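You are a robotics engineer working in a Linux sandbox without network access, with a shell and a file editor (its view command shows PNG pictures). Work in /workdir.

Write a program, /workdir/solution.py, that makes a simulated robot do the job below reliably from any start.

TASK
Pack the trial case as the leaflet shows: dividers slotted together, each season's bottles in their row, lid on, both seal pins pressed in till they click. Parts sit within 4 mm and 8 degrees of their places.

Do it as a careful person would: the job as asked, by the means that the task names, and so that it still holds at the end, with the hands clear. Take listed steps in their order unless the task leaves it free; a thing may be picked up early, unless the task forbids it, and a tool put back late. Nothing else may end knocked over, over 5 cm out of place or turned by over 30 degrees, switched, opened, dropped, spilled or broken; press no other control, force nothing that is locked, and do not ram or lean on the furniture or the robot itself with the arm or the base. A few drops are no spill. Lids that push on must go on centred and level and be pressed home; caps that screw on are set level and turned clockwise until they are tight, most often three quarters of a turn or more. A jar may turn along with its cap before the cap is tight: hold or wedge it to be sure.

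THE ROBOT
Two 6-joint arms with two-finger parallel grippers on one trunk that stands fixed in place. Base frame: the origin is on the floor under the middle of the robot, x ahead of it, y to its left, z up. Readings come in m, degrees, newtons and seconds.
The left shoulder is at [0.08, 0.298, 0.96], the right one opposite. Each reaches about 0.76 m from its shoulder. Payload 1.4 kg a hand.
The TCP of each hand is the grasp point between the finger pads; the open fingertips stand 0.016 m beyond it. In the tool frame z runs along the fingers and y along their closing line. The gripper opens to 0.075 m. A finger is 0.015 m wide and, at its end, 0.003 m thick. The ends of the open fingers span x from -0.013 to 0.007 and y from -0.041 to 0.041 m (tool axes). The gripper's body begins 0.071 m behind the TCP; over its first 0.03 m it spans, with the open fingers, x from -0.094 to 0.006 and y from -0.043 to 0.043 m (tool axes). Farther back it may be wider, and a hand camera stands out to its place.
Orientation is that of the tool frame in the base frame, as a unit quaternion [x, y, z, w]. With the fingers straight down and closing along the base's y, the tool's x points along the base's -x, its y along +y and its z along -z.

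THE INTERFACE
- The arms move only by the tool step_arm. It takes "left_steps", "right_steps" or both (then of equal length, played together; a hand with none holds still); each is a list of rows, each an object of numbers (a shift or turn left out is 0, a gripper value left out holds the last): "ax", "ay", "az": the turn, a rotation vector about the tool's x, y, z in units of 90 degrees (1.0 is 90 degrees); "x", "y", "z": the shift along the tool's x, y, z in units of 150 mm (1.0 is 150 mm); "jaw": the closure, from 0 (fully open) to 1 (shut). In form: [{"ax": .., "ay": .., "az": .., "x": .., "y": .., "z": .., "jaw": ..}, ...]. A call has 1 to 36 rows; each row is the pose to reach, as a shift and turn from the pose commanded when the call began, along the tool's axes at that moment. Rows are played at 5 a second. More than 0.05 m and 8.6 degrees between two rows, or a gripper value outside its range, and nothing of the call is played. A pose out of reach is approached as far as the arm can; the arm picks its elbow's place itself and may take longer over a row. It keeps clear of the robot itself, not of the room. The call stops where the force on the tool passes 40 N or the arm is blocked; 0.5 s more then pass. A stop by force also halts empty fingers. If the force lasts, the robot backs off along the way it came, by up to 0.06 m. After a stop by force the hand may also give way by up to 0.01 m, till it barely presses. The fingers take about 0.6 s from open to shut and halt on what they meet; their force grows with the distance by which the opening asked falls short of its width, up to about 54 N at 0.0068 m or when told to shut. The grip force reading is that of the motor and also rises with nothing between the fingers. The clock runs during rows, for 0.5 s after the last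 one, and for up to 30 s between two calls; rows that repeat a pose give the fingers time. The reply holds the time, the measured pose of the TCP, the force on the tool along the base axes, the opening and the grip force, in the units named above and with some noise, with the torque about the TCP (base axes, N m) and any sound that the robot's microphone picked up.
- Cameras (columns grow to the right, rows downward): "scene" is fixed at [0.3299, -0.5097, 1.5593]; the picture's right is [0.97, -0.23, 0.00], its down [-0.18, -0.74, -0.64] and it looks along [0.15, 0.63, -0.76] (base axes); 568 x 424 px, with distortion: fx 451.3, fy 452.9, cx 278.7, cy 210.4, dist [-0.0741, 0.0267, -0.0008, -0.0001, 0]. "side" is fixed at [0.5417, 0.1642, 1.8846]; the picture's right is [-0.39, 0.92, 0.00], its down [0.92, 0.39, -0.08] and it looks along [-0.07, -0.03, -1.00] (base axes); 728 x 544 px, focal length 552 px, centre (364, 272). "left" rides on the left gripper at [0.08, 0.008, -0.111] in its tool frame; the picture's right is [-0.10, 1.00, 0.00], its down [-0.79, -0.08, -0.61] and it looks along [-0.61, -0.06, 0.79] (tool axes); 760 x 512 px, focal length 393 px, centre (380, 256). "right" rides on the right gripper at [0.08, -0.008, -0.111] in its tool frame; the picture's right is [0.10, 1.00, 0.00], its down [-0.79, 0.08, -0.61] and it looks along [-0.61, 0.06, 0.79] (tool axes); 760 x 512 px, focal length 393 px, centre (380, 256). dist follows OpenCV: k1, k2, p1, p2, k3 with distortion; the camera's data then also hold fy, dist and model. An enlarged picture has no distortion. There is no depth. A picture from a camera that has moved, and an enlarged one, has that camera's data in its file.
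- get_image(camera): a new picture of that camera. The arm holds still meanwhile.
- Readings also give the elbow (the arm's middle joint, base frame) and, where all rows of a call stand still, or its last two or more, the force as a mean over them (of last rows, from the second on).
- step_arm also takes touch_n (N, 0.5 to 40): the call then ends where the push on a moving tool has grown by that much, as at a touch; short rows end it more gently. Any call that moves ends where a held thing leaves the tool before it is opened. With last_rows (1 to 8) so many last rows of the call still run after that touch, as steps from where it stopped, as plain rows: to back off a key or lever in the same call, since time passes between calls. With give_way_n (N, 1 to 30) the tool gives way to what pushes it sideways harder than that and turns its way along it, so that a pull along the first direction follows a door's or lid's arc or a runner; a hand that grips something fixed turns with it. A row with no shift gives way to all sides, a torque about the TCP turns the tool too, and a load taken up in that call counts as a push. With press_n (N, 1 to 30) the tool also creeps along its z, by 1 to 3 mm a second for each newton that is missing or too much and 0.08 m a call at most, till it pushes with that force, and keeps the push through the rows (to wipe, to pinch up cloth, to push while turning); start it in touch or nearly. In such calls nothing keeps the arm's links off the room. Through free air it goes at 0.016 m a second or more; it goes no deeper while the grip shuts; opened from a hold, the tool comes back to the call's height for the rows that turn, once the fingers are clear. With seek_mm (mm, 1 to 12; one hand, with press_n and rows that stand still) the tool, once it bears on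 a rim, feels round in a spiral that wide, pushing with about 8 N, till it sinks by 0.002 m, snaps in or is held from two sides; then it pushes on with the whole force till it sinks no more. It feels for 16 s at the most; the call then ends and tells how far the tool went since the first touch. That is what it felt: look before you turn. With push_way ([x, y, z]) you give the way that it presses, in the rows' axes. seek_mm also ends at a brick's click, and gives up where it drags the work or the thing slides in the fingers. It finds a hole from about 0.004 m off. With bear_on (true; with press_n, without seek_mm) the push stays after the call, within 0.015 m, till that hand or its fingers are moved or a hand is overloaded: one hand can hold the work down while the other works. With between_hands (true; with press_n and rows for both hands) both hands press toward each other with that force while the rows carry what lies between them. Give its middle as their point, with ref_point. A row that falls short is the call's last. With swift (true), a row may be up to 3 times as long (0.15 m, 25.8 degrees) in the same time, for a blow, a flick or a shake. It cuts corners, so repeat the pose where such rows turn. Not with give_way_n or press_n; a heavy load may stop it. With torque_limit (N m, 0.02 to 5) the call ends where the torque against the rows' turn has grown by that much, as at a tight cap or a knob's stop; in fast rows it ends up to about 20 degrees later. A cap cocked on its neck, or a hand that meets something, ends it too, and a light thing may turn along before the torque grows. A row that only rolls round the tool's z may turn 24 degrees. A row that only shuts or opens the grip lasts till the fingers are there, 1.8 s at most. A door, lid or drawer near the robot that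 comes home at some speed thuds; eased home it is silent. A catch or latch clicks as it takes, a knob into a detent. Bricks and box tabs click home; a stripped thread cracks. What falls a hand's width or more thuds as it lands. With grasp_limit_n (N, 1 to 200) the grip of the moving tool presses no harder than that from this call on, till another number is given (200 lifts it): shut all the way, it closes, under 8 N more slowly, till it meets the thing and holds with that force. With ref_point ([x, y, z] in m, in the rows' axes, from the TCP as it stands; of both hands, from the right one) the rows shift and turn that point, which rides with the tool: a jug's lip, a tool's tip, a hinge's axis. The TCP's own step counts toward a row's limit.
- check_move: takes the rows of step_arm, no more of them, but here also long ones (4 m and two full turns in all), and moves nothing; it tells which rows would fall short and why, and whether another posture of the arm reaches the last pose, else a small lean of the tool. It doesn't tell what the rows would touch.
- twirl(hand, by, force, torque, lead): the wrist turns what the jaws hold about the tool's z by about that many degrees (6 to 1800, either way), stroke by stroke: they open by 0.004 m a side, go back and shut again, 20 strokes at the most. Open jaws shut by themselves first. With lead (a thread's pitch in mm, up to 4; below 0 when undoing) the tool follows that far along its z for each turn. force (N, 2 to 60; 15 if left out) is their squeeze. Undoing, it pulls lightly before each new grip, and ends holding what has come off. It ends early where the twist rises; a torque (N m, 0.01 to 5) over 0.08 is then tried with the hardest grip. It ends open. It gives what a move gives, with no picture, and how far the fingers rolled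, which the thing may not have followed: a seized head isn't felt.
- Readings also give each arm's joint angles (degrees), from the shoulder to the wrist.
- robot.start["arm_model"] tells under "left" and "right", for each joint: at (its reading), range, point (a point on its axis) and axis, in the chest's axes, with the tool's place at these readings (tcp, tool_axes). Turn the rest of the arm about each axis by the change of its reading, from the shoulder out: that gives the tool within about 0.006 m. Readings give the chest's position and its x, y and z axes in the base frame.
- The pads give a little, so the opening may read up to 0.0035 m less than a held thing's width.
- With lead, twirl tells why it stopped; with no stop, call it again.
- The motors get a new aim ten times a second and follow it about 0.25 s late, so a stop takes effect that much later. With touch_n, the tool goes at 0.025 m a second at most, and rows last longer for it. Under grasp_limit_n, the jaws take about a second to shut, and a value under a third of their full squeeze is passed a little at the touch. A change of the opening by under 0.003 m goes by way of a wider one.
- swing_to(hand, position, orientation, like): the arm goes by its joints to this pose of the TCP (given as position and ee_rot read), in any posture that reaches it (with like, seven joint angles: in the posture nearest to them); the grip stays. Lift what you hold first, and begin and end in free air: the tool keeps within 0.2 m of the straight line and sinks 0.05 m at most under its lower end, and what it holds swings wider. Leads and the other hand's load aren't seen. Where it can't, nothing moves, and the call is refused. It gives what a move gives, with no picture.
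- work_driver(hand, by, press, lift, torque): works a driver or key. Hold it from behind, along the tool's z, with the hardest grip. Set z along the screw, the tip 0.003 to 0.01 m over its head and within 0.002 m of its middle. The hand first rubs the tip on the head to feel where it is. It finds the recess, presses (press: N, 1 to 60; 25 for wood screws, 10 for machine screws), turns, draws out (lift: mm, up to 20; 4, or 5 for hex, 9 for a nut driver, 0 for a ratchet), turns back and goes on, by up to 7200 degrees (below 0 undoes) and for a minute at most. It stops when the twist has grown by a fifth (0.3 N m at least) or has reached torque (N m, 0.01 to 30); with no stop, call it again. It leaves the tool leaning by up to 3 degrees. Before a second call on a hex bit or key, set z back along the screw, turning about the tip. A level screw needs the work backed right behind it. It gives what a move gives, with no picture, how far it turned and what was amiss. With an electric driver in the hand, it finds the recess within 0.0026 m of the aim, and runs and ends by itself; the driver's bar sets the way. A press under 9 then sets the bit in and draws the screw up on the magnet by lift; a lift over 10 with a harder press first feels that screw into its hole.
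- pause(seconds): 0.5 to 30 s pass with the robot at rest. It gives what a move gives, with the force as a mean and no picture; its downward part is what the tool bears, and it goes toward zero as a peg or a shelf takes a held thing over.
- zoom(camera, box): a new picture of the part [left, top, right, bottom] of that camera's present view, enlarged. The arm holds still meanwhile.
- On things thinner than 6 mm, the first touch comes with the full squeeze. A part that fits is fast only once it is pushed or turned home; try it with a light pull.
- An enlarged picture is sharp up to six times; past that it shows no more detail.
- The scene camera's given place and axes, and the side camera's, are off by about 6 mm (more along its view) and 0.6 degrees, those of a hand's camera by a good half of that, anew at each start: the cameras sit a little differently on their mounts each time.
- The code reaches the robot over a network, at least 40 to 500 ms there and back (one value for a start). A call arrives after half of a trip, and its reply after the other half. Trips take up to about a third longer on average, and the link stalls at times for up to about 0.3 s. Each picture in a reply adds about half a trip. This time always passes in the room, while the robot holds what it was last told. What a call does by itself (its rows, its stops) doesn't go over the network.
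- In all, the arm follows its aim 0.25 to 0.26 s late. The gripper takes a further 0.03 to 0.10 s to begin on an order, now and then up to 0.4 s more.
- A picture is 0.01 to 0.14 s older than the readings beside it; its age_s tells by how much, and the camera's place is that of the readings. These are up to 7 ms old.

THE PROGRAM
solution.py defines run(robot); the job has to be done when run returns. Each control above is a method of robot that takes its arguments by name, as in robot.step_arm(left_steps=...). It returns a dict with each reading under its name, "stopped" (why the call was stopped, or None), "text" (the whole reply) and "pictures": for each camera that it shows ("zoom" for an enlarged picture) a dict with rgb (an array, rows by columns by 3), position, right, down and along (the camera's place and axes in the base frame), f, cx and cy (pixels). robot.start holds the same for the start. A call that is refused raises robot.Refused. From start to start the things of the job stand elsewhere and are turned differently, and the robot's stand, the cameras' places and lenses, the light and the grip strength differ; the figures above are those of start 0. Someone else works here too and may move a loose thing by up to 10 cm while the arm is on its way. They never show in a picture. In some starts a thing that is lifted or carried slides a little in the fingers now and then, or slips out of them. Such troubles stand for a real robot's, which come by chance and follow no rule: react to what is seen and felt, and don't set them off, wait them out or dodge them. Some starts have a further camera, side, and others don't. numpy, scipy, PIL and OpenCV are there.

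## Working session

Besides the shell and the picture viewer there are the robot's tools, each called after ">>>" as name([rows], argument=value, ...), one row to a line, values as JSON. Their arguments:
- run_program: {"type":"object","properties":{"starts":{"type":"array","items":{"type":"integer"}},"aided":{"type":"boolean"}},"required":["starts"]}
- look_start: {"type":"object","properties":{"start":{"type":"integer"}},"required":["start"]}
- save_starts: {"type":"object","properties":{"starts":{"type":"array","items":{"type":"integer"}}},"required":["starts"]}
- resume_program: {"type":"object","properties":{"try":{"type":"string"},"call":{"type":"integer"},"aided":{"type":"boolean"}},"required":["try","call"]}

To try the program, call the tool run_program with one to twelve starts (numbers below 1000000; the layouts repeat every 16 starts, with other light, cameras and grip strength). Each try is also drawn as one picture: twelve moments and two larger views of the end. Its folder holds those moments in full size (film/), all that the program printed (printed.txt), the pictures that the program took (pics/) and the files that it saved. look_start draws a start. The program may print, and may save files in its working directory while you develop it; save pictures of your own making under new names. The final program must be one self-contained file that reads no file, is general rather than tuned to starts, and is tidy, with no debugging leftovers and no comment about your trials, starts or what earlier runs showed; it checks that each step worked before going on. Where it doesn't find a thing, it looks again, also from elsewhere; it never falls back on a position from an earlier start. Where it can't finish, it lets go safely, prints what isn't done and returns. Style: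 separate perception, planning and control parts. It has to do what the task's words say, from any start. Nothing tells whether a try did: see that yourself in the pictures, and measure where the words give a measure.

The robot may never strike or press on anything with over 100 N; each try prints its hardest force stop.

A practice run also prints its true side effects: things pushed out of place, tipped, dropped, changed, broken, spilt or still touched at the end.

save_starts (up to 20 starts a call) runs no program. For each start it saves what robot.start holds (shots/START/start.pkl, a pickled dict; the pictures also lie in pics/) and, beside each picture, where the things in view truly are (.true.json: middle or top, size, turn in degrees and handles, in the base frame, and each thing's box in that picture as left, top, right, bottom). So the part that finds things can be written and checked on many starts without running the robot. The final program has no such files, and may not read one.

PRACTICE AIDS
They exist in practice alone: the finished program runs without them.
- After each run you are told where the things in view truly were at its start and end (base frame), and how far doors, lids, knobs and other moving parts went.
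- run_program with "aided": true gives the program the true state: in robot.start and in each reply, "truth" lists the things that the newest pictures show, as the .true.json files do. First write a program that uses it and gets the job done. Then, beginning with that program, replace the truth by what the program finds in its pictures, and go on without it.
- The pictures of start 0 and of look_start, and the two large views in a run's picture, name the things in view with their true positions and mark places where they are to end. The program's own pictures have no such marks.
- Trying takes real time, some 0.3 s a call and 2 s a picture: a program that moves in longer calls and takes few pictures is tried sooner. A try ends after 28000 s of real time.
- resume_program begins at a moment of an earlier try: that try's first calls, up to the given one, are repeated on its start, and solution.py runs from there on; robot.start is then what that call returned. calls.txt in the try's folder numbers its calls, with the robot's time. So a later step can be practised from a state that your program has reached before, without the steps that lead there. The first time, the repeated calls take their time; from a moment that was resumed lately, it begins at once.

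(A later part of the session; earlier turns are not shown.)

```bash
cd /workdir && cat src/d_edges.py src/e_finding.py
```

```text
# ======================================================================================
# Perception: fitting outlines to pictures
# ======================================================================================


class View:
    """A picture with its camera's pose and that pose's covariance. `hidden` marks the pixels that show the robot."""

    def __init__(self, picture):
        self.rgb = np.ascontiguousarray(picture["rgb"])
        self.f = float(picture["f"])
        self.centre = np.array([picture["cx"], picture["cy"]], float) - 0.5
        if picture.get("dist") is not None:
            lens = np.array([[self.f, 0, self.centre[0]], [0, picture["fy"], self.centre[1]], [0, 0, 1]])
            ideal = lens.copy()
            ideal[1, 1] = self.f
            self.rgb = cv2.undistort(self.rgb, lens, np.array(picture["dist"], float), None, ideal)
        axes = np.column_stack([picture[k] for k in ("right", "down", "along")])
        self.pose = pose(picture["position"], rot(rotvec(axes)))
        self.covariance = spread(2, 0.15) ** 2
        self.size = np.array(self.rgb.shape[1::-1])
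        self.smooth = cv2.GaussianBlur(self.rgb.astype(np.float32), (0, 0), 0.7)
        self.hidden = np.zeros(self.rgb.shape[:2], np.uint8)

    @property
    def eye(self):
        return self.pose[:3, 3]

    def pixels(self, points):
        """Pixels of points given in the camera's frame."""
        return self.f * points[..., :2] / np.maximum(points[..., 2:], 1e-4) + self.centre

    def project(self, points):
        return self.pixels(carry(inverse(self.pose), points))

    def hide(self, points):
        if carry(inverse(self.pose), points)[:, 2].min() > 0.01:
            draw_hull(self.hidden, self.project(points), round(self.f / 200))

    def shows(self, pixels, border=3):
        inside = np.all((pixels > border) & (pixels < self.size - 1 - border), axis=-1)
        return inside & (lookup(self.hidden, pixels) == 0)


def lookup(image, pixels):
    column = np.clip(np.rint(pixels[..., 0]), 0, image.shape[1] - 1).astype(int)
    row = np.clip(np.rint(pixels[..., 1]), 0, image.shape[0] - 1).astype(int)
    return image[row, column]


def sample(image, pixels):
    pixels = pixels.astype(np.float32)
    return cv2.remap(image, pixels[..., 0], pixels[..., 1], cv2.INTER_LINEAR, borderMode=cv2.BORDER_REPLICATE)


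def draw_hull(mask, pixels, margin=2, value=1):
    hull = cv2.convexHull(np.clip(np.rint(pixels), -20000, 20000).astype(np.int32))
    cv2.fillConvexPoly(mask, hull, value)
    cv2.polylines(mask, [hull], True, value, 2 * margin)


def thinned(outline, count):
    return [column[::len(column) // count + 1] for column in outline]


def edge_candidates(view, pixels, normals, reach, keep=4):
    """For each pixel, the offsets along its normal of the strongest colour steps, and their weights."""
    steps = np.arange(-reach - 2, reach + 3)
    across = pixels[:, None] + steps[None, :, None] * normals[:, None]
    along = (normals[:, ::-1] * [1, -1])[:, None]
    profile = sum(sample(view.smooth, across + k * along) for k in (-1.5, 0, 1.5)) / 3
    slope = norm(profile[:, 2:] - profile[:, :-2]) / np.sqrt(3)
    before, here, after = slope[:, :-2], slope[:, 1:-1], slope[:, 2:]
    offset = steps[2:-2] + np.clip(0.5 * (before - after) / np.minimum(before - 2 * here + after, -1e-6), -1, 1)
    contrast = np.maximum(here - 3, 0) / (profile[:, 2:-2].mean(-1) + 25) * ((here > before) & (here >= after))
    order = np.argsort(-contrast, axis=1)[:, :keep]
    offset, contrast = np.take_along_axis(offset, order, 1), np.take_along_axis(contrast, order, 1)
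    return offset, contrast / (contrast + 0.08) * np.sqrt(contrast / (contrast[:, :1] + 1e-6))


class EdgeMap:
    """For every pixel and each of eight directions, how far off the nearest edge of that direction runs."""

    BINS = 8

    def __init__(self, view):
        self.view = view
        tone = np.log(cv2.GaussianBlur(view.smooth, (0, 0), 0.8) + 25)
        gx, gy = (cv2.Sobel(tone, cv2.CV_32F, *order) for order in ((1, 0), (0, 1)))
        channel = np.argmax(gx ** 2 + gy ** 2, axis=2)[..., None]
        gx, gy = (np.take_along_axis(g, channel, 2)[..., 0] for g in (gx, gy))
        edges = cv2.Canny((gx * 1000).astype(np.int16), (gy * 1000).astype(np.int16), 90, 180, L2gradient=True) > 0
        angle = np.arctan2(gy, gx)
        alike = [edges & (np.abs(wrap(angle - k * np.pi / self.BINS, np.pi)) < 0.8 * np.pi / self.BINS)
                 for k in range(self.BINS)]
        self.distance = np.array([cv2.distanceTransform((~layer).astype(np.uint8), cv2.DIST_L2, 3) for layer in alike])

    def score(self, frames, points, tangents, tolerance):
        """For each frame (camera from shape), how much better than by chance the outline lies on edges."""
        pixels = self.view.pixels(carry(frames, points))
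        way = self.view.pixels(carry(frames, points + MM * tangents)) - pixels
        layer = np.rint(np.arctan2(way[..., 0], -way[..., 1]) * self.BINS / np.pi).astype(int) % self.BINS
        spot = np.clip(np.rint(pixels), 0, self.view.size - 1).astype(int)
        nearness = np.exp(-0.5 * np.minimum(self.distance[layer, spot[..., 1], spot[..., 0]] / tolerance, 8) ** 2)
        return np.mean((nearness - 0.25) * self.view.shows(pixels), axis=1)


@dataclass
class Sight:
    """A shape in a picture, with the blocks that may stand in front of it."""
    view: View
    shape: object
    screens: list = ()

    def visible(self, frame):
        """Points, pixels and picture normals of the outline, with the shape at `frame` in the camera."""
        points, tangents = self.shape.outline(inverse(frame)[:3, 3])
        pixels = self.view.pixels(carry(frame, points))
        way = self.view.pixels(carry(frame, points + 0.1 * MM * tangents)) - pixels
        keep = self.view.shows(pixels)
        placed = carry(self.view.pose @ frame, points)
        for block in self.screens:
            keep &= ~block.screens(self.view.eye, placed)
        return points[keep], pixels[keep], unit(way[keep, ::-1] * [1, -1])


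@dataclass
class Fit:
    twist: np.ndarray
    covariance: np.ndarray
    matched: int
    shown: int
    stretch: float = 0.0  # how unlikely the twist was beforehand

    @property
    def support(self):
        return self.matched / (self.shown + 5)

    @property
    def merit(self):
        return self.matched - 0.35 * self.shown - self.stretch


def fit_edges(sights, place, doubt, reaches=(10, 5, 3), guess=np.zeros(6)):
    """The twist that lays the outlines on edges.

    place(twist) gives each sight's frame (camera from shape). The twist is doubt @ u with u about standard normal.
    """
    u = guess
    for reach in reaches:
        slopes, offsets, strengths = [], [], []
        for sight, frames in zip(sights, place((u + 1e-3 * np.eye(7, 6, -1)) @ doubt.T)):
            points, pixels, normals = sight.visible(frames[0])
            if len(points):
                slopes.append(np.sum((sight.view.pixels(carry(frames[1:], points)) - pixels) * normals, -1).T / 1e-3)
                offset, strength = edge_candidates(sight.view, pixels, normals, reach)
                offsets.append(offset)
                strengths.append(strength)
        if not slopes:
            return Fit(np.zeros(6), doubt @ doubt.T, 0, 0)
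        slopes, offsets, strengths = np.vstack(slopes), np.vstack(offsets), np.vstack(strengths)
        step = np.zeros(6)
        for width in np.geomspace(reach / 2, max(reach / 6, 0.7), 8):
            weight = strengths * np.exp(-0.5 * ((offsets - (slopes @ step)[:, None]) / width) ** 2)
            weight /= (weight.sum(1, keepdims=True) + 0.25) * max(width, 1.5) ** 2
            normal = slopes.T @ (weight.sum(1, keepdims=True) * slopes) + np.eye(6)
            step = np.linalg.solve(normal, slopes.T @ np.sum(weight * offsets, 1) - u)
        u = u + step
    hits = (np.abs(offsets - (slopes @ step)[:, None]) < 1.3) & (strengths > 0.15)
    return Fit(doubt @ u, doubt @ inverse(normal) @ doubt.T, int(hits.any(1).sum()), len(slopes), u @ u / 2)


def search_edges(sights, place, doubt):
    """Like fit_edges, but from far off: tries many twists, narrows down on the good ones and refines the best."""
    random = np.random.default_rng(1)
    judges = [(EdgeMap(sight.view), *thinned(sight.shape.outline(inverse(frame)[:3, 3]), 160))
              for sight, frame in zip(sights, place(np.zeros(6)))]
    best = np.zeros((1, 6))
    for tolerance, scatter, count, keep in ((8, 1.1, 3000, 40), (5, 0.35, 1200, 20), (3, 0.15, 800, 10), (2, 0.06, 500, 4)):
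        tries = np.vstack([best, best[random.integers(len(best), size=count)] + scatter * random.normal(size=(count, 6))])
        score = sum(edges.score(frames, points, tangents, tolerance)
                    for (edges, points, tangents), frames in zip(judges, place(tries @ doubt.T)))
        best = tries[np.argsort(0.002 * np.sum(tries ** 2, 1) - score)[:keep]]
    return max((fit_edges(sights, place, doubt, guess=u) for u in best), key=lambda fit: fit.merit)
# ======================================================================================
# Perception: finding the things on the bench
# ======================================================================================

ON_BENCH = spread((8, 8, 0), (0, 0, 4))


def fit_part(part, views, doubt, screens=(), method=fit_edges, pivot=None, **options):
    """Fits a part to the views. The doubt is about the pivot frame, else about its middle. Gives its frame and the fit."""
    if pivot is None:
        pivot = pose(part.middle)
    sights = [Sight(view, part.kind.shape, screens) for view in views]
    fit = method(sights, lambda twist: [inverse(view.pose) @ swung(part.frame, pivot, twist) for view in views],
                 doubt, **options)
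    return swung(part.frame, pivot, fit.twist), fit


def locate(part, views, doubt, screens, pivot, least):
    """The part's frame from a search in one view after the other; None if none gives it the least support."""
    seen, covariance = part, doubt @ doubt.T
    for view in views:
        carried = twist_map(view.eye, pivot)
        total = covariance + carried @ view.covariance @ carried.T + spread(0.5, 0.3) ** 2
        fit = fit_part(seen, [view], np.linalg.cholesky(total), screens, search_edges, pivot)[1]
        if fit.support > least:
            gain = covariance @ inverse(total)
            seen = Part(part.kind, swung(seen.frame, pivot, gain @ fit.twist))
            covariance = covariance - gain @ (total - fit.covariance) @ gain.T
    return None if seen is part else seen.frame


def best_views(part, views, count, screens=()):
    """The views that show most of the part."""
    def worth(view):
        shown = len(Sight(view, part.kind.shape, screens).visible(inverse(view.pose) @ part.frame)[0])
        return shown * (view.f / norm(view.eye - part.frame[:3, 3])) ** 0.7

    return sorted(views, key=worth, reverse=True)[:count]


def find_by_outline(kind, views, yaws, screens=(), area=BENCH_AREA):
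    """The best match for a large thing that stands on the bench clear of the screens, and the fit."""
    spots = grid(*area, 10 * MM, BENCH)
    for block in screens:
        spots = spots[block.distance(spots + 0.03 * EZ) > 0.06]
    tiles = np.unique(np.floor(spots / 0.17), axis=0, return_inverse=True)[1].ravel()
    frames = pose(spots)[:, None] @ spins(yaws)
    score = np.zeros(frames.shape[:2])
    edge_maps = {view: EdgeMap(view) for view in views}
    for tile in tiles == np.unique(tiles)[:, None]:
        samples = frames[tile].mean(0)
        for view in best_views(Part(kind, samples[0]), views, 3, screens):
            tolerance = 6 * MM * view.f / norm(samples[0, :3, 3] - view.eye)
            for i, frame in enumerate(samples):
                outline = thinned(kind.shape.outline(carry(inverse(frame), view.eye)), 60)
                score[tile, i] += edge_maps[view].score(inverse(view.pose) @ frames[tile, i], *outline, tolerance)
    frames, score, matches = frames.reshape(-1, 4, 4), score.ravel(), []
    for _ in range(16):
        part = Part(kind, frames[np.argmax(score)])
        score[(norm(frames[:, :3, 3] - part.frame[:3, 3]) < 25 * MM) & (frames[:, :3, 0] @ part.frame[:3, 0] > 0.95)] = -np.inf
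        part.frame, fit = fit_part(part, best_views(part, views, 3, screens), ON_BENCH, screens)
        matches.append((part, fit))
    part = max(matches, key=lambda match: match[1].merit)[0]
    part.frame, fit = fit_part(part, best_views(part, views, 3, screens), ON_BENCH, screens, search_edges)
    return part, fit


def fit_camera(view, part, base, doubt, screens=(), method=fit_edges):
    """Fits the twist of `base`, the frame that carries the camera, to a part whose place is known."""
    mount = inverse(base) @ view.pose
    return method([Sight(view, part.kind.shape, screens)],
                  lambda twist: [inverse(nudged(base, twist) @ mount) @ part.frame], doubt)


def fit_mount(side, mount, views):
    """The camera's true pose on the gripper, from the fingers' contours in its views."""
    for view in views:
        view.hidden[:] = 0
    sights = [Sight(view, finger_shape(side, view.opening)) for view in views]
    fit = search_edges(sights, lambda twist: [inverse(nudged(mount, twist))] * len(sights), spread(3, 0.35))
    return nudged(mount, fit.twist), fit


TINTS = {"green": (85, 124, 0.32), "yellow": (40, 56, 0.5), "red": (-8, 17, 0.42), "blue": (204, 228, 0.4),
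         "orange": (17.5, 27, 0.58)}  # least and greatest hue, least saturation
UNKNOWN = 255


class TintMap:
    """Which of the parts' colours each pixel of a view has, judged against the bench's beige."""

    def __init__(self, view):
        self.view = view
        pixels = view.project(grid(*BENCH_AREA, 10 * MM, BENCH))
        bench = np.vstack([lookup(view.smooth, pixels[view.shows(pixels)]), (150, 140, 120)])
        white = np.median(bench[bench.min(1) >= np.percentile(bench.min(1), 55)], axis=0) / [1, 0.95, 0.85]
        hue, saturation, value = cv2.split(cv2.cvtColor((view.smooth / white).astype(np.float32), cv2.COLOR_RGB2HSV))
        self.labels = np.full(hue.shape, len(TINTS), np.uint8)
        for label, (low, high, least) in enumerate(TINTS.values()):
            self.labels[((hue - low) % 360 < high - low) & (saturation > least) & (value > 0.25)] = label

    def read(self, points, colour):
        """For each point, whether it shows in that colour, and whether it shows at all."""
        pixels = self.view.project(points)
        labels = np.where(self.view.shows(pixels), lookup(self.labels, pixels), UNKNOWN)
        return labels == list(TINTS).index(colour), labels != UNKNOWN

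    def explain(self, part):
        """Leaves the part's pixels out from now on."""
        points = carry(part.frame, part.kind.shape.outline(carry(inverse(part.frame), self.view.eye))[0])
        if len(points) and carry(inverse(self.view.pose), points)[:, 2].min() > 0.02:
            draw_hull(self.labels, self.view.project(points), value=UNKNOWN)


def resting_frames(kind):
    """A round part upright, on its head and lying in sixteen directions, with its coloured end over the origin."""
    on_head = pose(kind.shape.profile[-1, 1] * EZ, rot(180 * DEG * EY))
    lying = pose(kind.blocks[0].radius * EZ, rot(90 * DEG * EY)) @ pose(-kind.probes.mean(0))
    return np.concatenate([[np.eye(4), on_head], spins(np.arange(0, 360, 22.5)) @ lying])


def colour_share(tints, points, colour, screens=()):
    """For each row of points, the share of all sightings in which they have that colour."""
    hits = sightings = 0
    for tint in tints:
        hit, shown = tint.read(points, colour)
        free = np.ones(len(points), bool)
        for block in screens:
            free &= ~block.screens(tint.view.eye, points.mean(1))
        hits, sightings = hits + hit.mean(1) * free, sightings + shown.mean(1) * free
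    return hits / (sightings + 0.3)


def find_by_colour(wanted, views, known):
    """The bottles and pins that stand or lie on the bench. wanted maps (kind, colour) to how many there are."""
    tints = [TintMap(view) for view in views]
    screens = [block for part in known if part.kind.probes is None for block in part.blocks]
    for part, tint in itertools.product(known, tints):
        if part.kind.probes is not None:
            tint.explain(part)
    guesses = {}
    for kind, colour in (key for key in wanted if key[1]):
        frames = []
        for rests in np.split(resting_frames(kind), [1]):
            spots = grid(*BENCH_AREA, 4 * MM, BENCH)
            share = colour_share(tints, spots[:, None] + carry(rests[0], kind.probes.mean(0)), colour)
            spots = spots[np.argsort(-share)[:min(np.sum(share > 0.15), 4000 // len(rests))]]
            frames.append((pose(spots)[:, None] @ rests).reshape(-1, 4, 4))
        guesses[kind, colour] = np.concatenate(frames)
    found = []
    for least in (0.7, 0.45):
        for (kind, colour), frames in guesses.items():
            for _ in range(6):
                share = colour_share(tints, carry(frames, kind.probes), colour, screens)
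                frames = frames[np.argsort(-share)[:np.sum(share > 0.8 * least)]]
                if share.max(initial=0) < least or sum(part.colour == colour for part in found) >= wanted[kind, colour]:
                    break
                ends = carry(frames, kind.probes).mean(1)
                near = norm(ends - ends[0]) < 25 * MM
                part, support = best_rest(kind, frames[near], views, screens + [b for other in found for b in other.blocks])
                frames = frames[~near]
                taken = [block.distance(part.middle) for other in known + found for block in other.blocks]
                if support > 0.6 and min(taken) > 0.4 * kind.blocks[0].radius:
                    part.colour = colour
                    found.append(part)
                    for tint in tints:
                        tint.explain(part)
    return found


def best_rest(kind, frames, views, screens):
    """Of the likeliest ways in which the part may rest, the one whose outline fits best, and how well it shows."""
    firsts = np.sort(np.unique(frames[:, :3, 2].round(2), axis=0, return_index=True)[1])
    views = best_views(Part(kind, frames[0]), views, 4, screens)
    fits = [fit_part(Part(kind, frame), views, spread((4, 4, 0), (0, 0, 15)), screens, reaches=(8, 5, 3, 3))
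            for frame in frames[firsts[:18 if kind is PIN else 4]]]
    part = Part(kind, max(fits, key=lambda result: result[1].merit)[0])
    supports = [fit_part(part, [view], spread(3, 2), screens)[1].support for view in views]
    return part, np.mean(sorted(supports)[-2:])
```

```bash
cd /workdir && cat src/f_kinematics.py src/g_planning.py
```

```text
# ======================================================================================
# Planning: the arms' reach and errors
# ======================================================================================


class Linkage:
    """An arm's joints: a swivel, three parallel hinges, a side hinge and a roll."""

    JOINTS = [0, 1, 3, 4, 5, 6]
    STIFFNESS = np.array([80, 80, 80, 11, 11, 11])  # N m per radian

    def __init__(self, start, side):
        model = start["arm_model"][side]
        chest = pose(start["chest position"], np.array(start["chest axes"]).T)
        self.angles = np.array(model["at"])[self.JOINTS] * DEG
        self.limits = np.array(model["range"])[self.JOINTS] * DEG
        self.points = carry(chest, model["point"])[self.JOINTS]
        self.axes = unit(np.array(model["axis"])[self.JOINTS] @ chest[:3, :3].T)
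        self.tool = chest @ pose(model["tcp"], rot(rotvec(np.array(model["tool_axes"]).T)))
        self.foot, shoulder, elbow, wrist, side_hinge, roll = self.points
        crossing = roll + self.axes[5] * (self.axes[5] @ (side_hinge - roll))
        self.shoulder = np.array([norm((shoulder - self.foot)[:2]), shoulder[2]])
        self.lengths = norm(elbow - shoulder), norm(wrist - elbow), norm(crossing - wrist)
        self.crossing = carry(inverse(self.tool), crossing)
        angles, _, axes, _ = self.posture(self.tool)
        self.signs = np.sign(np.sum(axes * self.axes, -1))
        self.zeros = self.angles - self.signs * angles

    def posture(self, tools):
        """Geometric joint angles, joint places and axes for tool frames, and the length the arm has to spare."""
        upper, fore, hand = self.lengths
        fingers, closing = tools[..., :3, 2], tools[..., :3, 1]
        crossing = tools[..., :3, :3] @ self.crossing + tools[..., :3, 3]
        out = unit((crossing - self.foot) * [1, 1, 0])
        hinge = np.cross(EZ, out)
        side = unit(np.cross(hinge, fingers))
        link = np.cross(side, hinge)
        wrist = crossing - hand * link
        shoulder = self.foot * [1, 1, 0] + self.shoulder[0] * out + self.shoulder[1] * EZ
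        span = norm(wrist - shoulder)
        bend = np.arccos(np.clip((span ** 2 - upper ** 2 - fore ** 2) / (2 * upper * fore), -1, 1))

        def angle(v, a, b):
            return np.arctan2(np.sum(v * b, -1), np.sum(v * a, -1))

        lift = angle(wrist - shoulder, EZ, out) - np.arctan2(fore * np.sin(bend), upper + fore * np.cos(bend))
        elbow = shoulder + upper * (np.sin(lift)[..., None] * out + np.cos(lift)[..., None] * EZ)
        angles = [angle(out, EX, EY), lift, bend, wrap(angle(link, EZ, out) - lift - bend),
                  angle(fingers, link, -hinge), angle(closing, np.cross(fingers, side), -side)]
        places = [np.broadcast_to(self.foot, wrist.shape), shoulder, elbow, wrist, crossing, crossing]
        axes = [np.broadcast_to(EZ, wrist.shape), hinge, hinge, hinge, side, fingers]
        return np.stack(angles, -1), np.stack(places, -2), np.stack(axes, -2), upper + fore - span

    def joints(self, tools):
        return self.zeros + self.signs * self.posture(tools)[0]

    def tools(self, joints):
        frames = np.eye(4)
        for point, axis, turn in zip(self.points, self.axes, (joints - self.angles).T):
            frames = frames @ pose(point, rot(np.multiply.outer(turn, axis))) @ pose(-point)
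        return frames @ self.tool

    def ease(self, tools):
        """How far inside its reach the arm is: 0 at a joint's end, fully stretched or folded up, 1 well within."""
        angles, _, _, spare = self.posture(tools)
        angles = self.zeros + self.signs * angles
        room = np.minimum(angles - self.limits[:, 0], self.limits[:, 1] - angles).min(-1)
        camera_room = norm((tools[..., :3, :3] @ CAMERA + tools[..., :3, 3] - self.foot)[..., :2]) - 0.09
        return np.min([room / (20 * DEG), spare / 0.05, camera_room / 0.05], axis=0)

    def within_reach(self, tools):
        """The tool frames, drawn toward the arm's foot and off the joints' ends where they would be out of reach."""
        for _ in range(4):
            _, places, _, spare = self.posture(tools)
            out = unit((places[..., 4, :] - self.foot) * [1, 1, 0])
            tools = shifted(tools, np.minimum(spare - 4 * MM, 0)[..., None] * out)
        return self.tools(np.clip(self.joints(tools), self.limits[:, 0] + DEG, self.limits[:, 1] - DEG))

    def balls(self, tools):
        """Middles and radii of balls that cover the wrist, its motor and the arm."""
        _, places, axes, _ = self.posture(tools)
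        _, shoulder, elbow, wrist, crossing, _ = np.moveaxis(places, -2, 0)
        middles = [crossing - 0.055 * axes[..., 4, :], (shoulder + elbow) / 2]
        middles += [wrist + share * (elbow - wrist) for share in np.linspace(0, 1, 5)]
        return np.stack(middles, -2), np.full(len(middles), 0.045)

    def error_slopes(self, tools):
        """The twist of the tool for each joint's offset, and for the sag of shoulder and elbow under gravity."""
        _, places, axes, _ = self.posture(tools)
        slopes = np.concatenate([np.cross(axes, tools[..., None, :3, 3] - places), axes], -1)
        levers = norm((places[..., 4:5, :] - places[..., 1:3, :])[..., :2]) / 0.4
        return np.swapaxes(np.concatenate([slopes, slopes[..., 1:3, :] * levers[..., None]], -2), -1, -2)

    def give(self, tools):
        """The twist by which the tool yields to an upward force of one newton."""
        slopes = self.error_slopes(tools)[..., :6]
        return np.sum(slopes * slopes[..., 2:3, :] / self.STIFFNESS, -1)


class Calibration:
    """Where the tool truly is for a reading, as learned from pictures of the case.

    A Kalman filter over the joints' offsets, the sag, the shift of the stand and of the tool, and a smooth remainder.
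    """

    JOINTS = np.array([1, 1, 1, 3, 2, 4, 0.5, 0.5]) * DEG
    TOOL = spread(1, 0.3)
    REMAINDER = spread(0.5, 0.15)
    NOISE = spread(0.35, 0.12)
    WAVES = 16

    def __init__(self, linkage, stand_doubt):
        self.linkage = linkage
        self.stand = spread((stand_doubt, stand_doubt, 4), (0.1, 0.1, 0.7))
        random = np.random.default_rng(1)
        self.waves = 2 * random.normal(size=(6, self.WAVES)), random.uniform(0, 2 * np.pi, self.WAVES)
        self.mean = np.zeros(self.slopes(linkage.tool).shape[1])
        self.covariance = np.eye(len(self.mean))

    def slopes(self, readings):
        axes = readings[..., :3, :3]
        tool = np.concatenate([axes @ self.TOOL[:3], axes @ self.TOOL[3:]], -2)
        waves = np.cos(self.linkage.joints(readings) @ self.waves[0] + self.waves[1]) * np.sqrt(2 / self.WAVES)
        remainder = (self.REMAINDER[..., None] * waves[..., None, None, :]).reshape(tool.shape[:-1] + (6 * self.WAVES,))
        return np.concatenate([np.broadcast_to(self.stand, tool.shape), self.linkage.error_slopes(readings) * self.JOINTS,
                               tool, remainder], -1)

    def true(self, readings):
        return nudged(readings, self.slopes(readings) @ self.mean)

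    def aim(self, tools):
        """The readings at which the tool truly has these frames."""
        readings = tools
        for _ in range(3):
            readings = nudged(tools, -self.slopes(readings) @ self.mean)
        return readings

    def doubt(self, readings):
        slopes = self.slopes(readings)
        return np.linalg.cholesky(slopes @ self.covariance @ np.swapaxes(slopes, -1, -2) + self.NOISE ** 2)

    def learn(self, reading, twist, covariance):
        """Takes in a fit that began with doubt(reading) and ended with this twist and covariance."""
        doubt = self.doubt(reading)
        gain = self.covariance @ self.slopes(reading).T @ inverse(doubt @ doubt.T)
        self.mean = self.mean + gain @ twist
        self.covariance = self.covariance - gain @ (doubt @ doubt.T - covariance) @ gain.T

    def take_stand_shift(self):
        """Gives the level shift that all readings share, and leaves it out from now on."""
        shift = self.stand[:3, :2] @ self.mean[:2]
        self.mean[:2] = 0
        return shift
# ======================================================================================
# Planning: clearance, routes, viewpoints and grips
# ======================================================================================


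@dataclass
class Move:
    """One pick and place."""
    cost: float
    part: Part = None
    arm: object = None
    approach: np.ndarray = None  # the tool in the part's frame, before the fingers shut
    hold: np.ndarray = None  # the part in the tool's frame, once they have
    goal: np.ndarray = None
    final: bool = True

    def __lt__(self, other):
        return self.cost < other.cost


class Planner:
    """Chooses poses and ways for the arms among the parts, which it shares with the job."""

    def __init__(self, arms, parts):
        self.arms = arms
        self.parts = parts
        self.ground = None  # triangles between the things as first found, where there is sure to be bench

    def other(self, arm):
        return next(other for other in self.arms if other is not arm)

    def blocks(self, *ignored):
        return [CHEST] + [block for part in self.parts if part not in ignored for block in part.blocks]

    @staticmethod
    def balls(arm, tools, opening):
        hand, hand_radii = hand_balls(arm.side, opening)
        links, link_radii = arm.linkage.balls(tools)
        return np.concatenate([carry(tools, hand), links], -2), np.r_[hand_radii, link_radii]

    def gap(self, middles, radii, *ignored):
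        """For each row of balls, the least distance to the bench and all that stands on it (0.05 m at most)."""
        least = np.minimum((middles[..., 2] - radii).min(-1) - BENCH + 2 * MM, 0.05)
        low = middles[..., 2] - radii < BENCH + 0.13
        rows, low_radii = np.nonzero(low)[0], np.broadcast_to(radii, low.shape)[low]
        for block in self.blocks(*ignored):
            if block.half.max() > 0.15:
                least = np.minimum(least, (block.distance(middles) - radii).min(-1))
            else:
                np.minimum.at(least, rows, block.distance(middles[low]) - low_radii)
        return least

    def clearance(self, arm, tools, opening, *ignored):
        return self.gap(*self.balls(arm, tools, opening), arm.load, *ignored)

    def apart(self, arm, tools, other_tool):
        """How far the arm, at each of these tool frames, keeps from the other arm."""
        middles, radii = self.balls(arm, tools, FULL_OPENING)
        others, other_radii = self.balls(self.other(arm), other_tool, FULL_OPENING)
        return np.min([(norm(middles - middle) - radii - radius).min(-1)
                       for middle, radius in zip(others, other_radii)], axis=0)

    def raised(self, arm, tools, extra):
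        """The tool frames, lifted till the hand and its load pass over everything on the bench."""
        middles, radii = self.balls(arm, tools, arm.opening)
        lack = BENCH + 0.145 + extra - (middles[..., 2] - radii).min(-1)
        if arm.load:
            lack = np.maximum(lack, BENCH + 0.125 + extra - carry(tools, arm.load_points)[..., 2].min(-1))
        return shifted(tools, np.maximum(lack, 0)[..., None] * EZ)

    def detour(self, arm, goal, radius, extra):
        """Up, in to a radius about the arm's foot, round by the joints, out again and down."""
        ends = self.raised(arm, np.array([arm.tool, goal]), extra)
        out = (ends[:, :3, 3] - arm.linkage.foot) * [1, 1, 0]
        surplus = np.maximum(norm(out) - max(radius, norm(out).min()), 0)
        joints = arm.linkage.joints(arm.aim(shifted(ends, -surplus[:, None] * unit(out))))
        swing = arm.linkage.tools(np.linspace(*joints, int(np.ptp(joints, axis=0).max() / (3 * DEG)) + 2))
        swing = self.raised(arm, arm.calibration.true(swing), extra)
        return (between(arm.tool, ends[0], 25 * MM) + paced([ends[0], *swing, ends[1]]) + [ends[1]]
                + between(ends[1], goal, 20 * MM))

    def route(self, arm, goal):
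        """Tool frames that lead from where the hand is to the goal, clear of all things."""
        def room(way):
            way = arm.calibration.true(arm.aim(np.array(way)))
            gaps = [self.clearance(arm, way, arm.opening), self.apart(arm, way, self.other(arm).tool) - 0.03]
            if arm.load:
                gaps.append(self.gap(carry(way, arm.load_points), 0.0, arm.load))
            gaps = np.min(gaps, axis=0)
            return gaps.min() - min(gaps[0] - 2 * MM, gaps[-1] - 2 * MM, 15 * MM)

        ways = []
        for radius, extra in ((0.55, 0), (0.42, 0), (0.3, 0.03), (0.55, 0.07)):
            ways.append(self.detour(arm, goal, radius, extra))
            if room(ways[-1]) > 0:
                return ways[-1]
        return max(ways, key=room)

    @staticmethod
    def parking(arm):
        """A tool frame high up at the robot's side."""
        yaw = 60 * np.sign(arm.linkage.foot[1])
        return pose(arm.linkage.foot + rot(yaw * DEG * EZ) @ [0.26, 0, 0.08], hand_axes(yaw, 10))

    def viewpoints(self, arm, target, distances, tilts=(0, 10, 20, 30)):
        """Comfortable tool frames from which the hand's camera has the target in clear view."""
        axes = np.array([hand_axes(yaw, tilt) for yaw in range(-135, 136, 15) for tilt in tilts])
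        tools = np.concatenate([pose(target - axes @ (CAMERA + distance * GAZE), axes) for distance in distances])
        ahead = tools[:, 0, 3] > CHEST.frame[0, 3] + CHEST.half[0] + 0.04
        tools = tools[ahead & (arm.linkage.ease(arm.calibration.aim(tools)) > 0.4)]
        return tools[self.clearance(arm, tools, FULL_OPENING) > 0.03]

    def calibration_poses(self, arm, case, count):
        """High viewpoints of the case that tell most about the arm's errors, in a handy order."""
        tools = self.viewpoints(arm, carry(case.frame, 0.05 * EZ), (0.25, 0.3, 0.35, 0.42), (0, 12, 24, 36))
        tools = tools[tools[:, 2, 3] > BENCH + 0.16]
        slopes = inverse(spread(1, 0.25)) @ arm.calibration.slopes(tools)
        covariance, chosen = arm.calibration.covariance, []
        for _ in range(count):
            expected = slopes @ covariance @ np.swapaxes(slopes, 1, 2) + np.eye(6)
            best = np.argmax(np.linalg.slogdet(expected)[1] - 8 * norm(tools[:, :3, 3] - case.frame[:3, 3]))
            covariance = covariance - covariance @ slopes[best].T @ inverse(expected[best]) @ slopes[best] @ covariance
            chosen.append(tools[best])
            slopes[best] = 0
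        return sorted(chosen, key=lambda tool: arm.linkage.joints(tool)[5])

    def screened(self, tools, target, *ignored):
        """From which of the tool frames something hides the target from the hand's camera."""
        eyes = carry(tools, [CAMERA])[:, 0]
        return np.any([block.screens(target, eyes, 3 * MM) for block in self.blocks(*ignored)
                       if block.distance(target) > 5 * MM], axis=0)

    def overview(self, target, distances, count=1):
        """Arms and tool frames that look at a place: the first steeply and squarely, the others from other sides."""
        options = []
        for arm in self.arms:
            tools = self.viewpoints(arm, target, distances)
            tools = tools[tools[:, 2, 3] > BENCH + 0.16]
            costs = (lean_of(tools @ pose(axes=FINGERS_DOWN)) + 0.3 * np.abs(arm.linkage.joints(tools)[:, 5])
                     + norm(target - arm.linkage.foot) + 2 * self.screened(tools, target + 0.02 * EZ))
            options += zip(costs, itertools.repeat(arm), tools)
        chosen = []
        while options and len(chosen) < count:
            chosen.append(min(options, key=lambda option: option[0])[1:])
            options = [option for option in options if norm((option[2] - chosen[-1][1])[:3, :3] @ GAZE) > 0.55]
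        return chosen

    def approach_view(self, move):
        """A tool frame from which the hand sees the part that it is to take: right over the grip if that will do."""
        arm, part = move.arm, move.part
        over = shifted(part.frame @ move.approach, 45 * MM * EZ)
        tools = np.concatenate([over[None], self.viewpoints(arm, part.middle, (0.2, 0.25))])
        target = carry(part.frame @ inverse(move.hold), 7 * MM * EZ) - 5 * MM * EZ
        costs = norm(arm.linkage.joints(tools) - arm.linkage.joints(over)) + 10 * self.screened(tools, target, part)
        return tools[np.argmin(costs)]

    def side_view(self, arm, target):
        """A tool frame from which the arm sees the target past the other hand, and across that hand's line of sight."""
        holder = self.other(arm)
        tools = np.concatenate([arm.tool[None], self.viewpoints(arm, target, (0.26, 0.32, 0.4), (10, 20, 30, 40))])
        sights = carry(tools, [CAMERA])[:, 0] - target
        middles, radii = self.balls(holder, holder.tool, holder.opening)
        bulk = middles[radii > 0] - target
        blocked = (norm(np.cross(unit(sights)[:, None], bulk)) < radii[radii > 0] + 0.03) & (sights @ bulk.T > 0)
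        costs = (3 * norm(sights) + 3 * (blocked.any(1) | self.screened(tools, target, holder.load))
                 + 2 * np.abs(unit(sights)[:, 2] - 0.6) - 1.5 * np.sqrt(np.abs(unit(sights) @ holder.tool[:3, 1]))
                 + 20 * (1 + np.sum(unit(sights) * (tools[:, :3, :3] @ GAZE), 1))
                 + 100 * np.maximum(0.08 - self.apart(arm, tools, holder.tool), 0))
        costs[0] -= 0.25
        return tools[np.argmin(costs)]

    def strain(self, arm, part, tools, steadiness):
        """How awkward it is to hold the part with the tool at each frame and to lift it: infinite if it can't be done.

        Steadiness weighs how far the wrist is from standing over the TCP, which makes it yield sideways to a push.
        """
        shape, tools = tools.shape[:-2], tools.reshape(-1, 4, 4)
        costs = np.full(len(tools), np.inf)
        usable = np.flatnonzero((arm.linkage.ease(tools) > -0.5) & (tools[:, 2, 2] < -0.2))
        aims = arm.calibration.aim(tools[usable])
        ease = np.minimum(arm.linkage.ease(aims), arm.linkage.ease(shifted(aims, part.kind.rise * EZ)))
        usable, aims, ease = usable[ease > 0.1], aims[ease > 0.1], ease[ease > 0.1]
        middles, radii = self.balls(arm, tools[usable], part.kind.width + part.kind.slack)
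        room = np.min([self.gap(middles + lift * MM * EZ, radii, part) for lift in (0, 15, 35, 70)], axis=0)
        wrist = (arm.linkage.joints(aims) - arm.linkage.limits.mean(1))[:, 4:] / DEG
        slant = np.arccos(aims[:, 2, :3] @ unit(arm.linkage.crossing))
        posture = steadiness * slant ** 2 + np.sum((wrist / [90, 180]) ** 2, 1)
        costs[usable] = np.where(room > 2 * MM, posture + 3 * np.exp(-ease / 0.3) + 4 * np.exp(-room / (5 * MM)), np.inf)
        return costs.reshape(shape)

    def grip_options(self, part, frames, steadiness, swivels=(0,)):
        """For each frame of the part, and each grip of each arm: the least strain, and the tool frame that has it."""
        options = []
        for frame, arm in itertools.product(frames, self.arms):
            tools = frame @ part.kind.symmetries @ part.kind.grips[:, None]
            tools = np.concatenate([nudged(tools, np.r_[0, 0, 0, swivel * DEG * EZ]) for swivel in swivels], 1)
            costs = self.strain(arm, part, tools, steadiness) + np.repeat(np.abs(swivels) / 40, len(part.kind.symmetries))
            options.append((costs.min(1), tools[np.arange(len(tools)), costs.argmin(1)]))
        costs, tools = zip(*options)
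        return np.reshape(costs, (len(frames), -1)), np.reshape(tools, (len(frames), -1, 4, 4))

    def first_move(self, part, goal, rests=(), direct=True):
        """The first of up to three moves that take the part to the goal by way of the rests, with the cost of all."""
        pick_costs, picks = self.grip_options(part, [part.frame, *rests], 1, part.kind.swivels)
        place_costs, places = self.grip_options(part, [goal, *rests], 3)
        legs = (pick_costs[:, None] + place_costs).min(-1)
        legs[:, 1:] = 0.6 * legs[:, 1:] + 1
        onward = (legs[1:] + np.r_[0, legs[1:, 0]]).min(1)
        totals = legs[0] + np.r_[0 if direct else np.inf, onward]
        stop = np.argmin(totals)
        best = np.argmin(pick_costs[0] + place_costs[stop])
        side, grip = divmod(best, len(part.kind.grips))
        hold = inverse(part.kind.grips[grip])
        return Move(totals[stop], part, self.arms[side], inverse(part.frame) @ picks[0, best], hold,
                    places[stop, best] @ hold, stop == 0)

    def free_spots(self, part, count):
        """Frames on the bench with room for the part, where both arms reach best."""
        spots = grid(*BENCH_AREA, 20 * MM, BENCH)
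        spots = spots[self.ground.find_simplex(spots[:, :2]) >= 0]
        room = np.min([block.distance(spots + 10 * MM * EZ) for block in self.blocks(part)], axis=0)
        room -= max(norm(block.frame[:2, 3]) + block.half[:2].max() for block in part.kind.blocks)
        reach = np.array([norm((spots - arm.linkage.foot)[:, :2]) for arm in self.arms])
        worth = np.where(room > 25 * MM, 2 * np.minimum(room, 0.07) - reach.max(0) - reach.min(0), -np.inf)
        frames = []
        while np.isfinite(worth.max()) and len(frames) < count:
            frames.append(pose(spots[np.argmax(worth)]))
            worth[norm(spots - frames[-1][:3, 3]) < 0.07] = -np.inf
        return frames

    def resting_places(self, part):
        """Frames at which the part may stand for a while: in its stand, or on the bench."""
        if part.kind not in STANDS:
            return self.free_spots(part, 8)
        stand, places = STANDS[part.kind]
        frames = next(other for other in self.parts if other.kind is stand).frame @ pose(np.array(places) * MM)
        taken = np.array([other.frame[:3, 3] for other in self.parts if other.kind is not stand and other is not part])
        return [frame for frame in frames if norm(taken - frame[:3, 3]).min() > 20 * MM]

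    def next_move(self, parts, goal):
        """The easiest move that brings one of the parts to the goal, or nearer to it."""
        kind = parts[0].kind
        move = min(self.first_move(part, goal) for part in parts)
        if move.cost > 4 and kind is not LID:
            move = min(self.first_move(part, goal, self.resting_places(part)) for part in parts)
        if move.cost > 9 and kind.probes is not None:
            lying = [spot @ frame for spot in self.free_spots(move.part, 2) for frame in resting_frames(kind)[2::2]]
            move = self.first_move(move.part, goal, self.resting_places(move.part) + lying)
        return move

    def drag(self, lid):
        """The arm, the tool frame with its shut fingertips on the lid, and the shift that draws the lid nearer."""
        arm = min(self.arms, key=lambda arm: norm(lid.middle - arm.linkage.foot))
        spots = carry(lid.frame, [(x * MM, y * MM, 55.5 * MM) for x in (-55, 55) for y in (-75, 0, 75)])
        axes = np.array([hand_axes(yaw, tilt) for yaw in range(-90, 91, 10) for tilt in range(0, 71, 5)])
        tools = (pose(spots[:, None], axes) @ pose(-FINGERTIP)).reshape(-1, 4, 4)
        shifts = np.vstack([length * circle(24) for length in (0, 0.03, 0.06, 0.09)])
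        room = self.gap(carry(lid.frame, lid.kind.bulk) + shifts[:, None] + 10 * MM * EZ, 0.0, lid)
        distance = norm(lid.middle + shifts - arm.linkage.foot) + (room < 11 * MM)
        return arm, tools[self.strain(arm, lid, tools, 3).argmin()], shifts[distance.argmin()]

    def way_out(self, arm):
        """A move that frees the hand of its load at a resting place."""
        part = arm.load
        goals = np.concatenate([rest @ part.kind.symmetries for rest in self.resting_places(part)])
        costs = self.strain(arm, part, goals @ inverse(arm.hold), 1)
        return Move(costs.min(), part, arm, hold=arm.hold, goal=goals[costs.argmin()], final=False)

    def pick_strain(self, part):
        return self.grip_options(part, [part.frame], 1)[0].min()

    def shut_in(self, case):
        """The bottles and pins that will be hard to get at once the case stands full, each with that strain."""
        lid = Part(LID, case.frame @ LID_PLACE)
        later = Planner(self.arms, [part for part in self.parts if part.kind.grips is None] + [lid])
        strains = {part: later.pick_strain(part) for part in self.parts if part.kind.probes is not None
                   and not part.packed and norm(part.frame[:3, 3] - case.frame[:3, 3]) < 0.27}
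        return {part: strain for part, strain in strains.items() if strain > 3}


def paced(frames, step=42 * MM, turn=7.5 * DEG):
    """The way through the frames, in even strides that are as long as a row may be."""
    twists = [twist_to(a, b) for a, b in zip(frames, frames[1:])]
    marks = np.cumsum([0] + [max(norm(twist[:3]) / step, norm(twist[3:]) / turn, 1e-6) for twist in twists])
    places = np.interp(np.linspace(0, marks[-1], int(marks[-1]) + 2)[1:], marks, np.arange(len(frames))) - 1e-9
    return [nudged(frames[int(place)], place % 1 * twists[int(place)]) for place in places]
```

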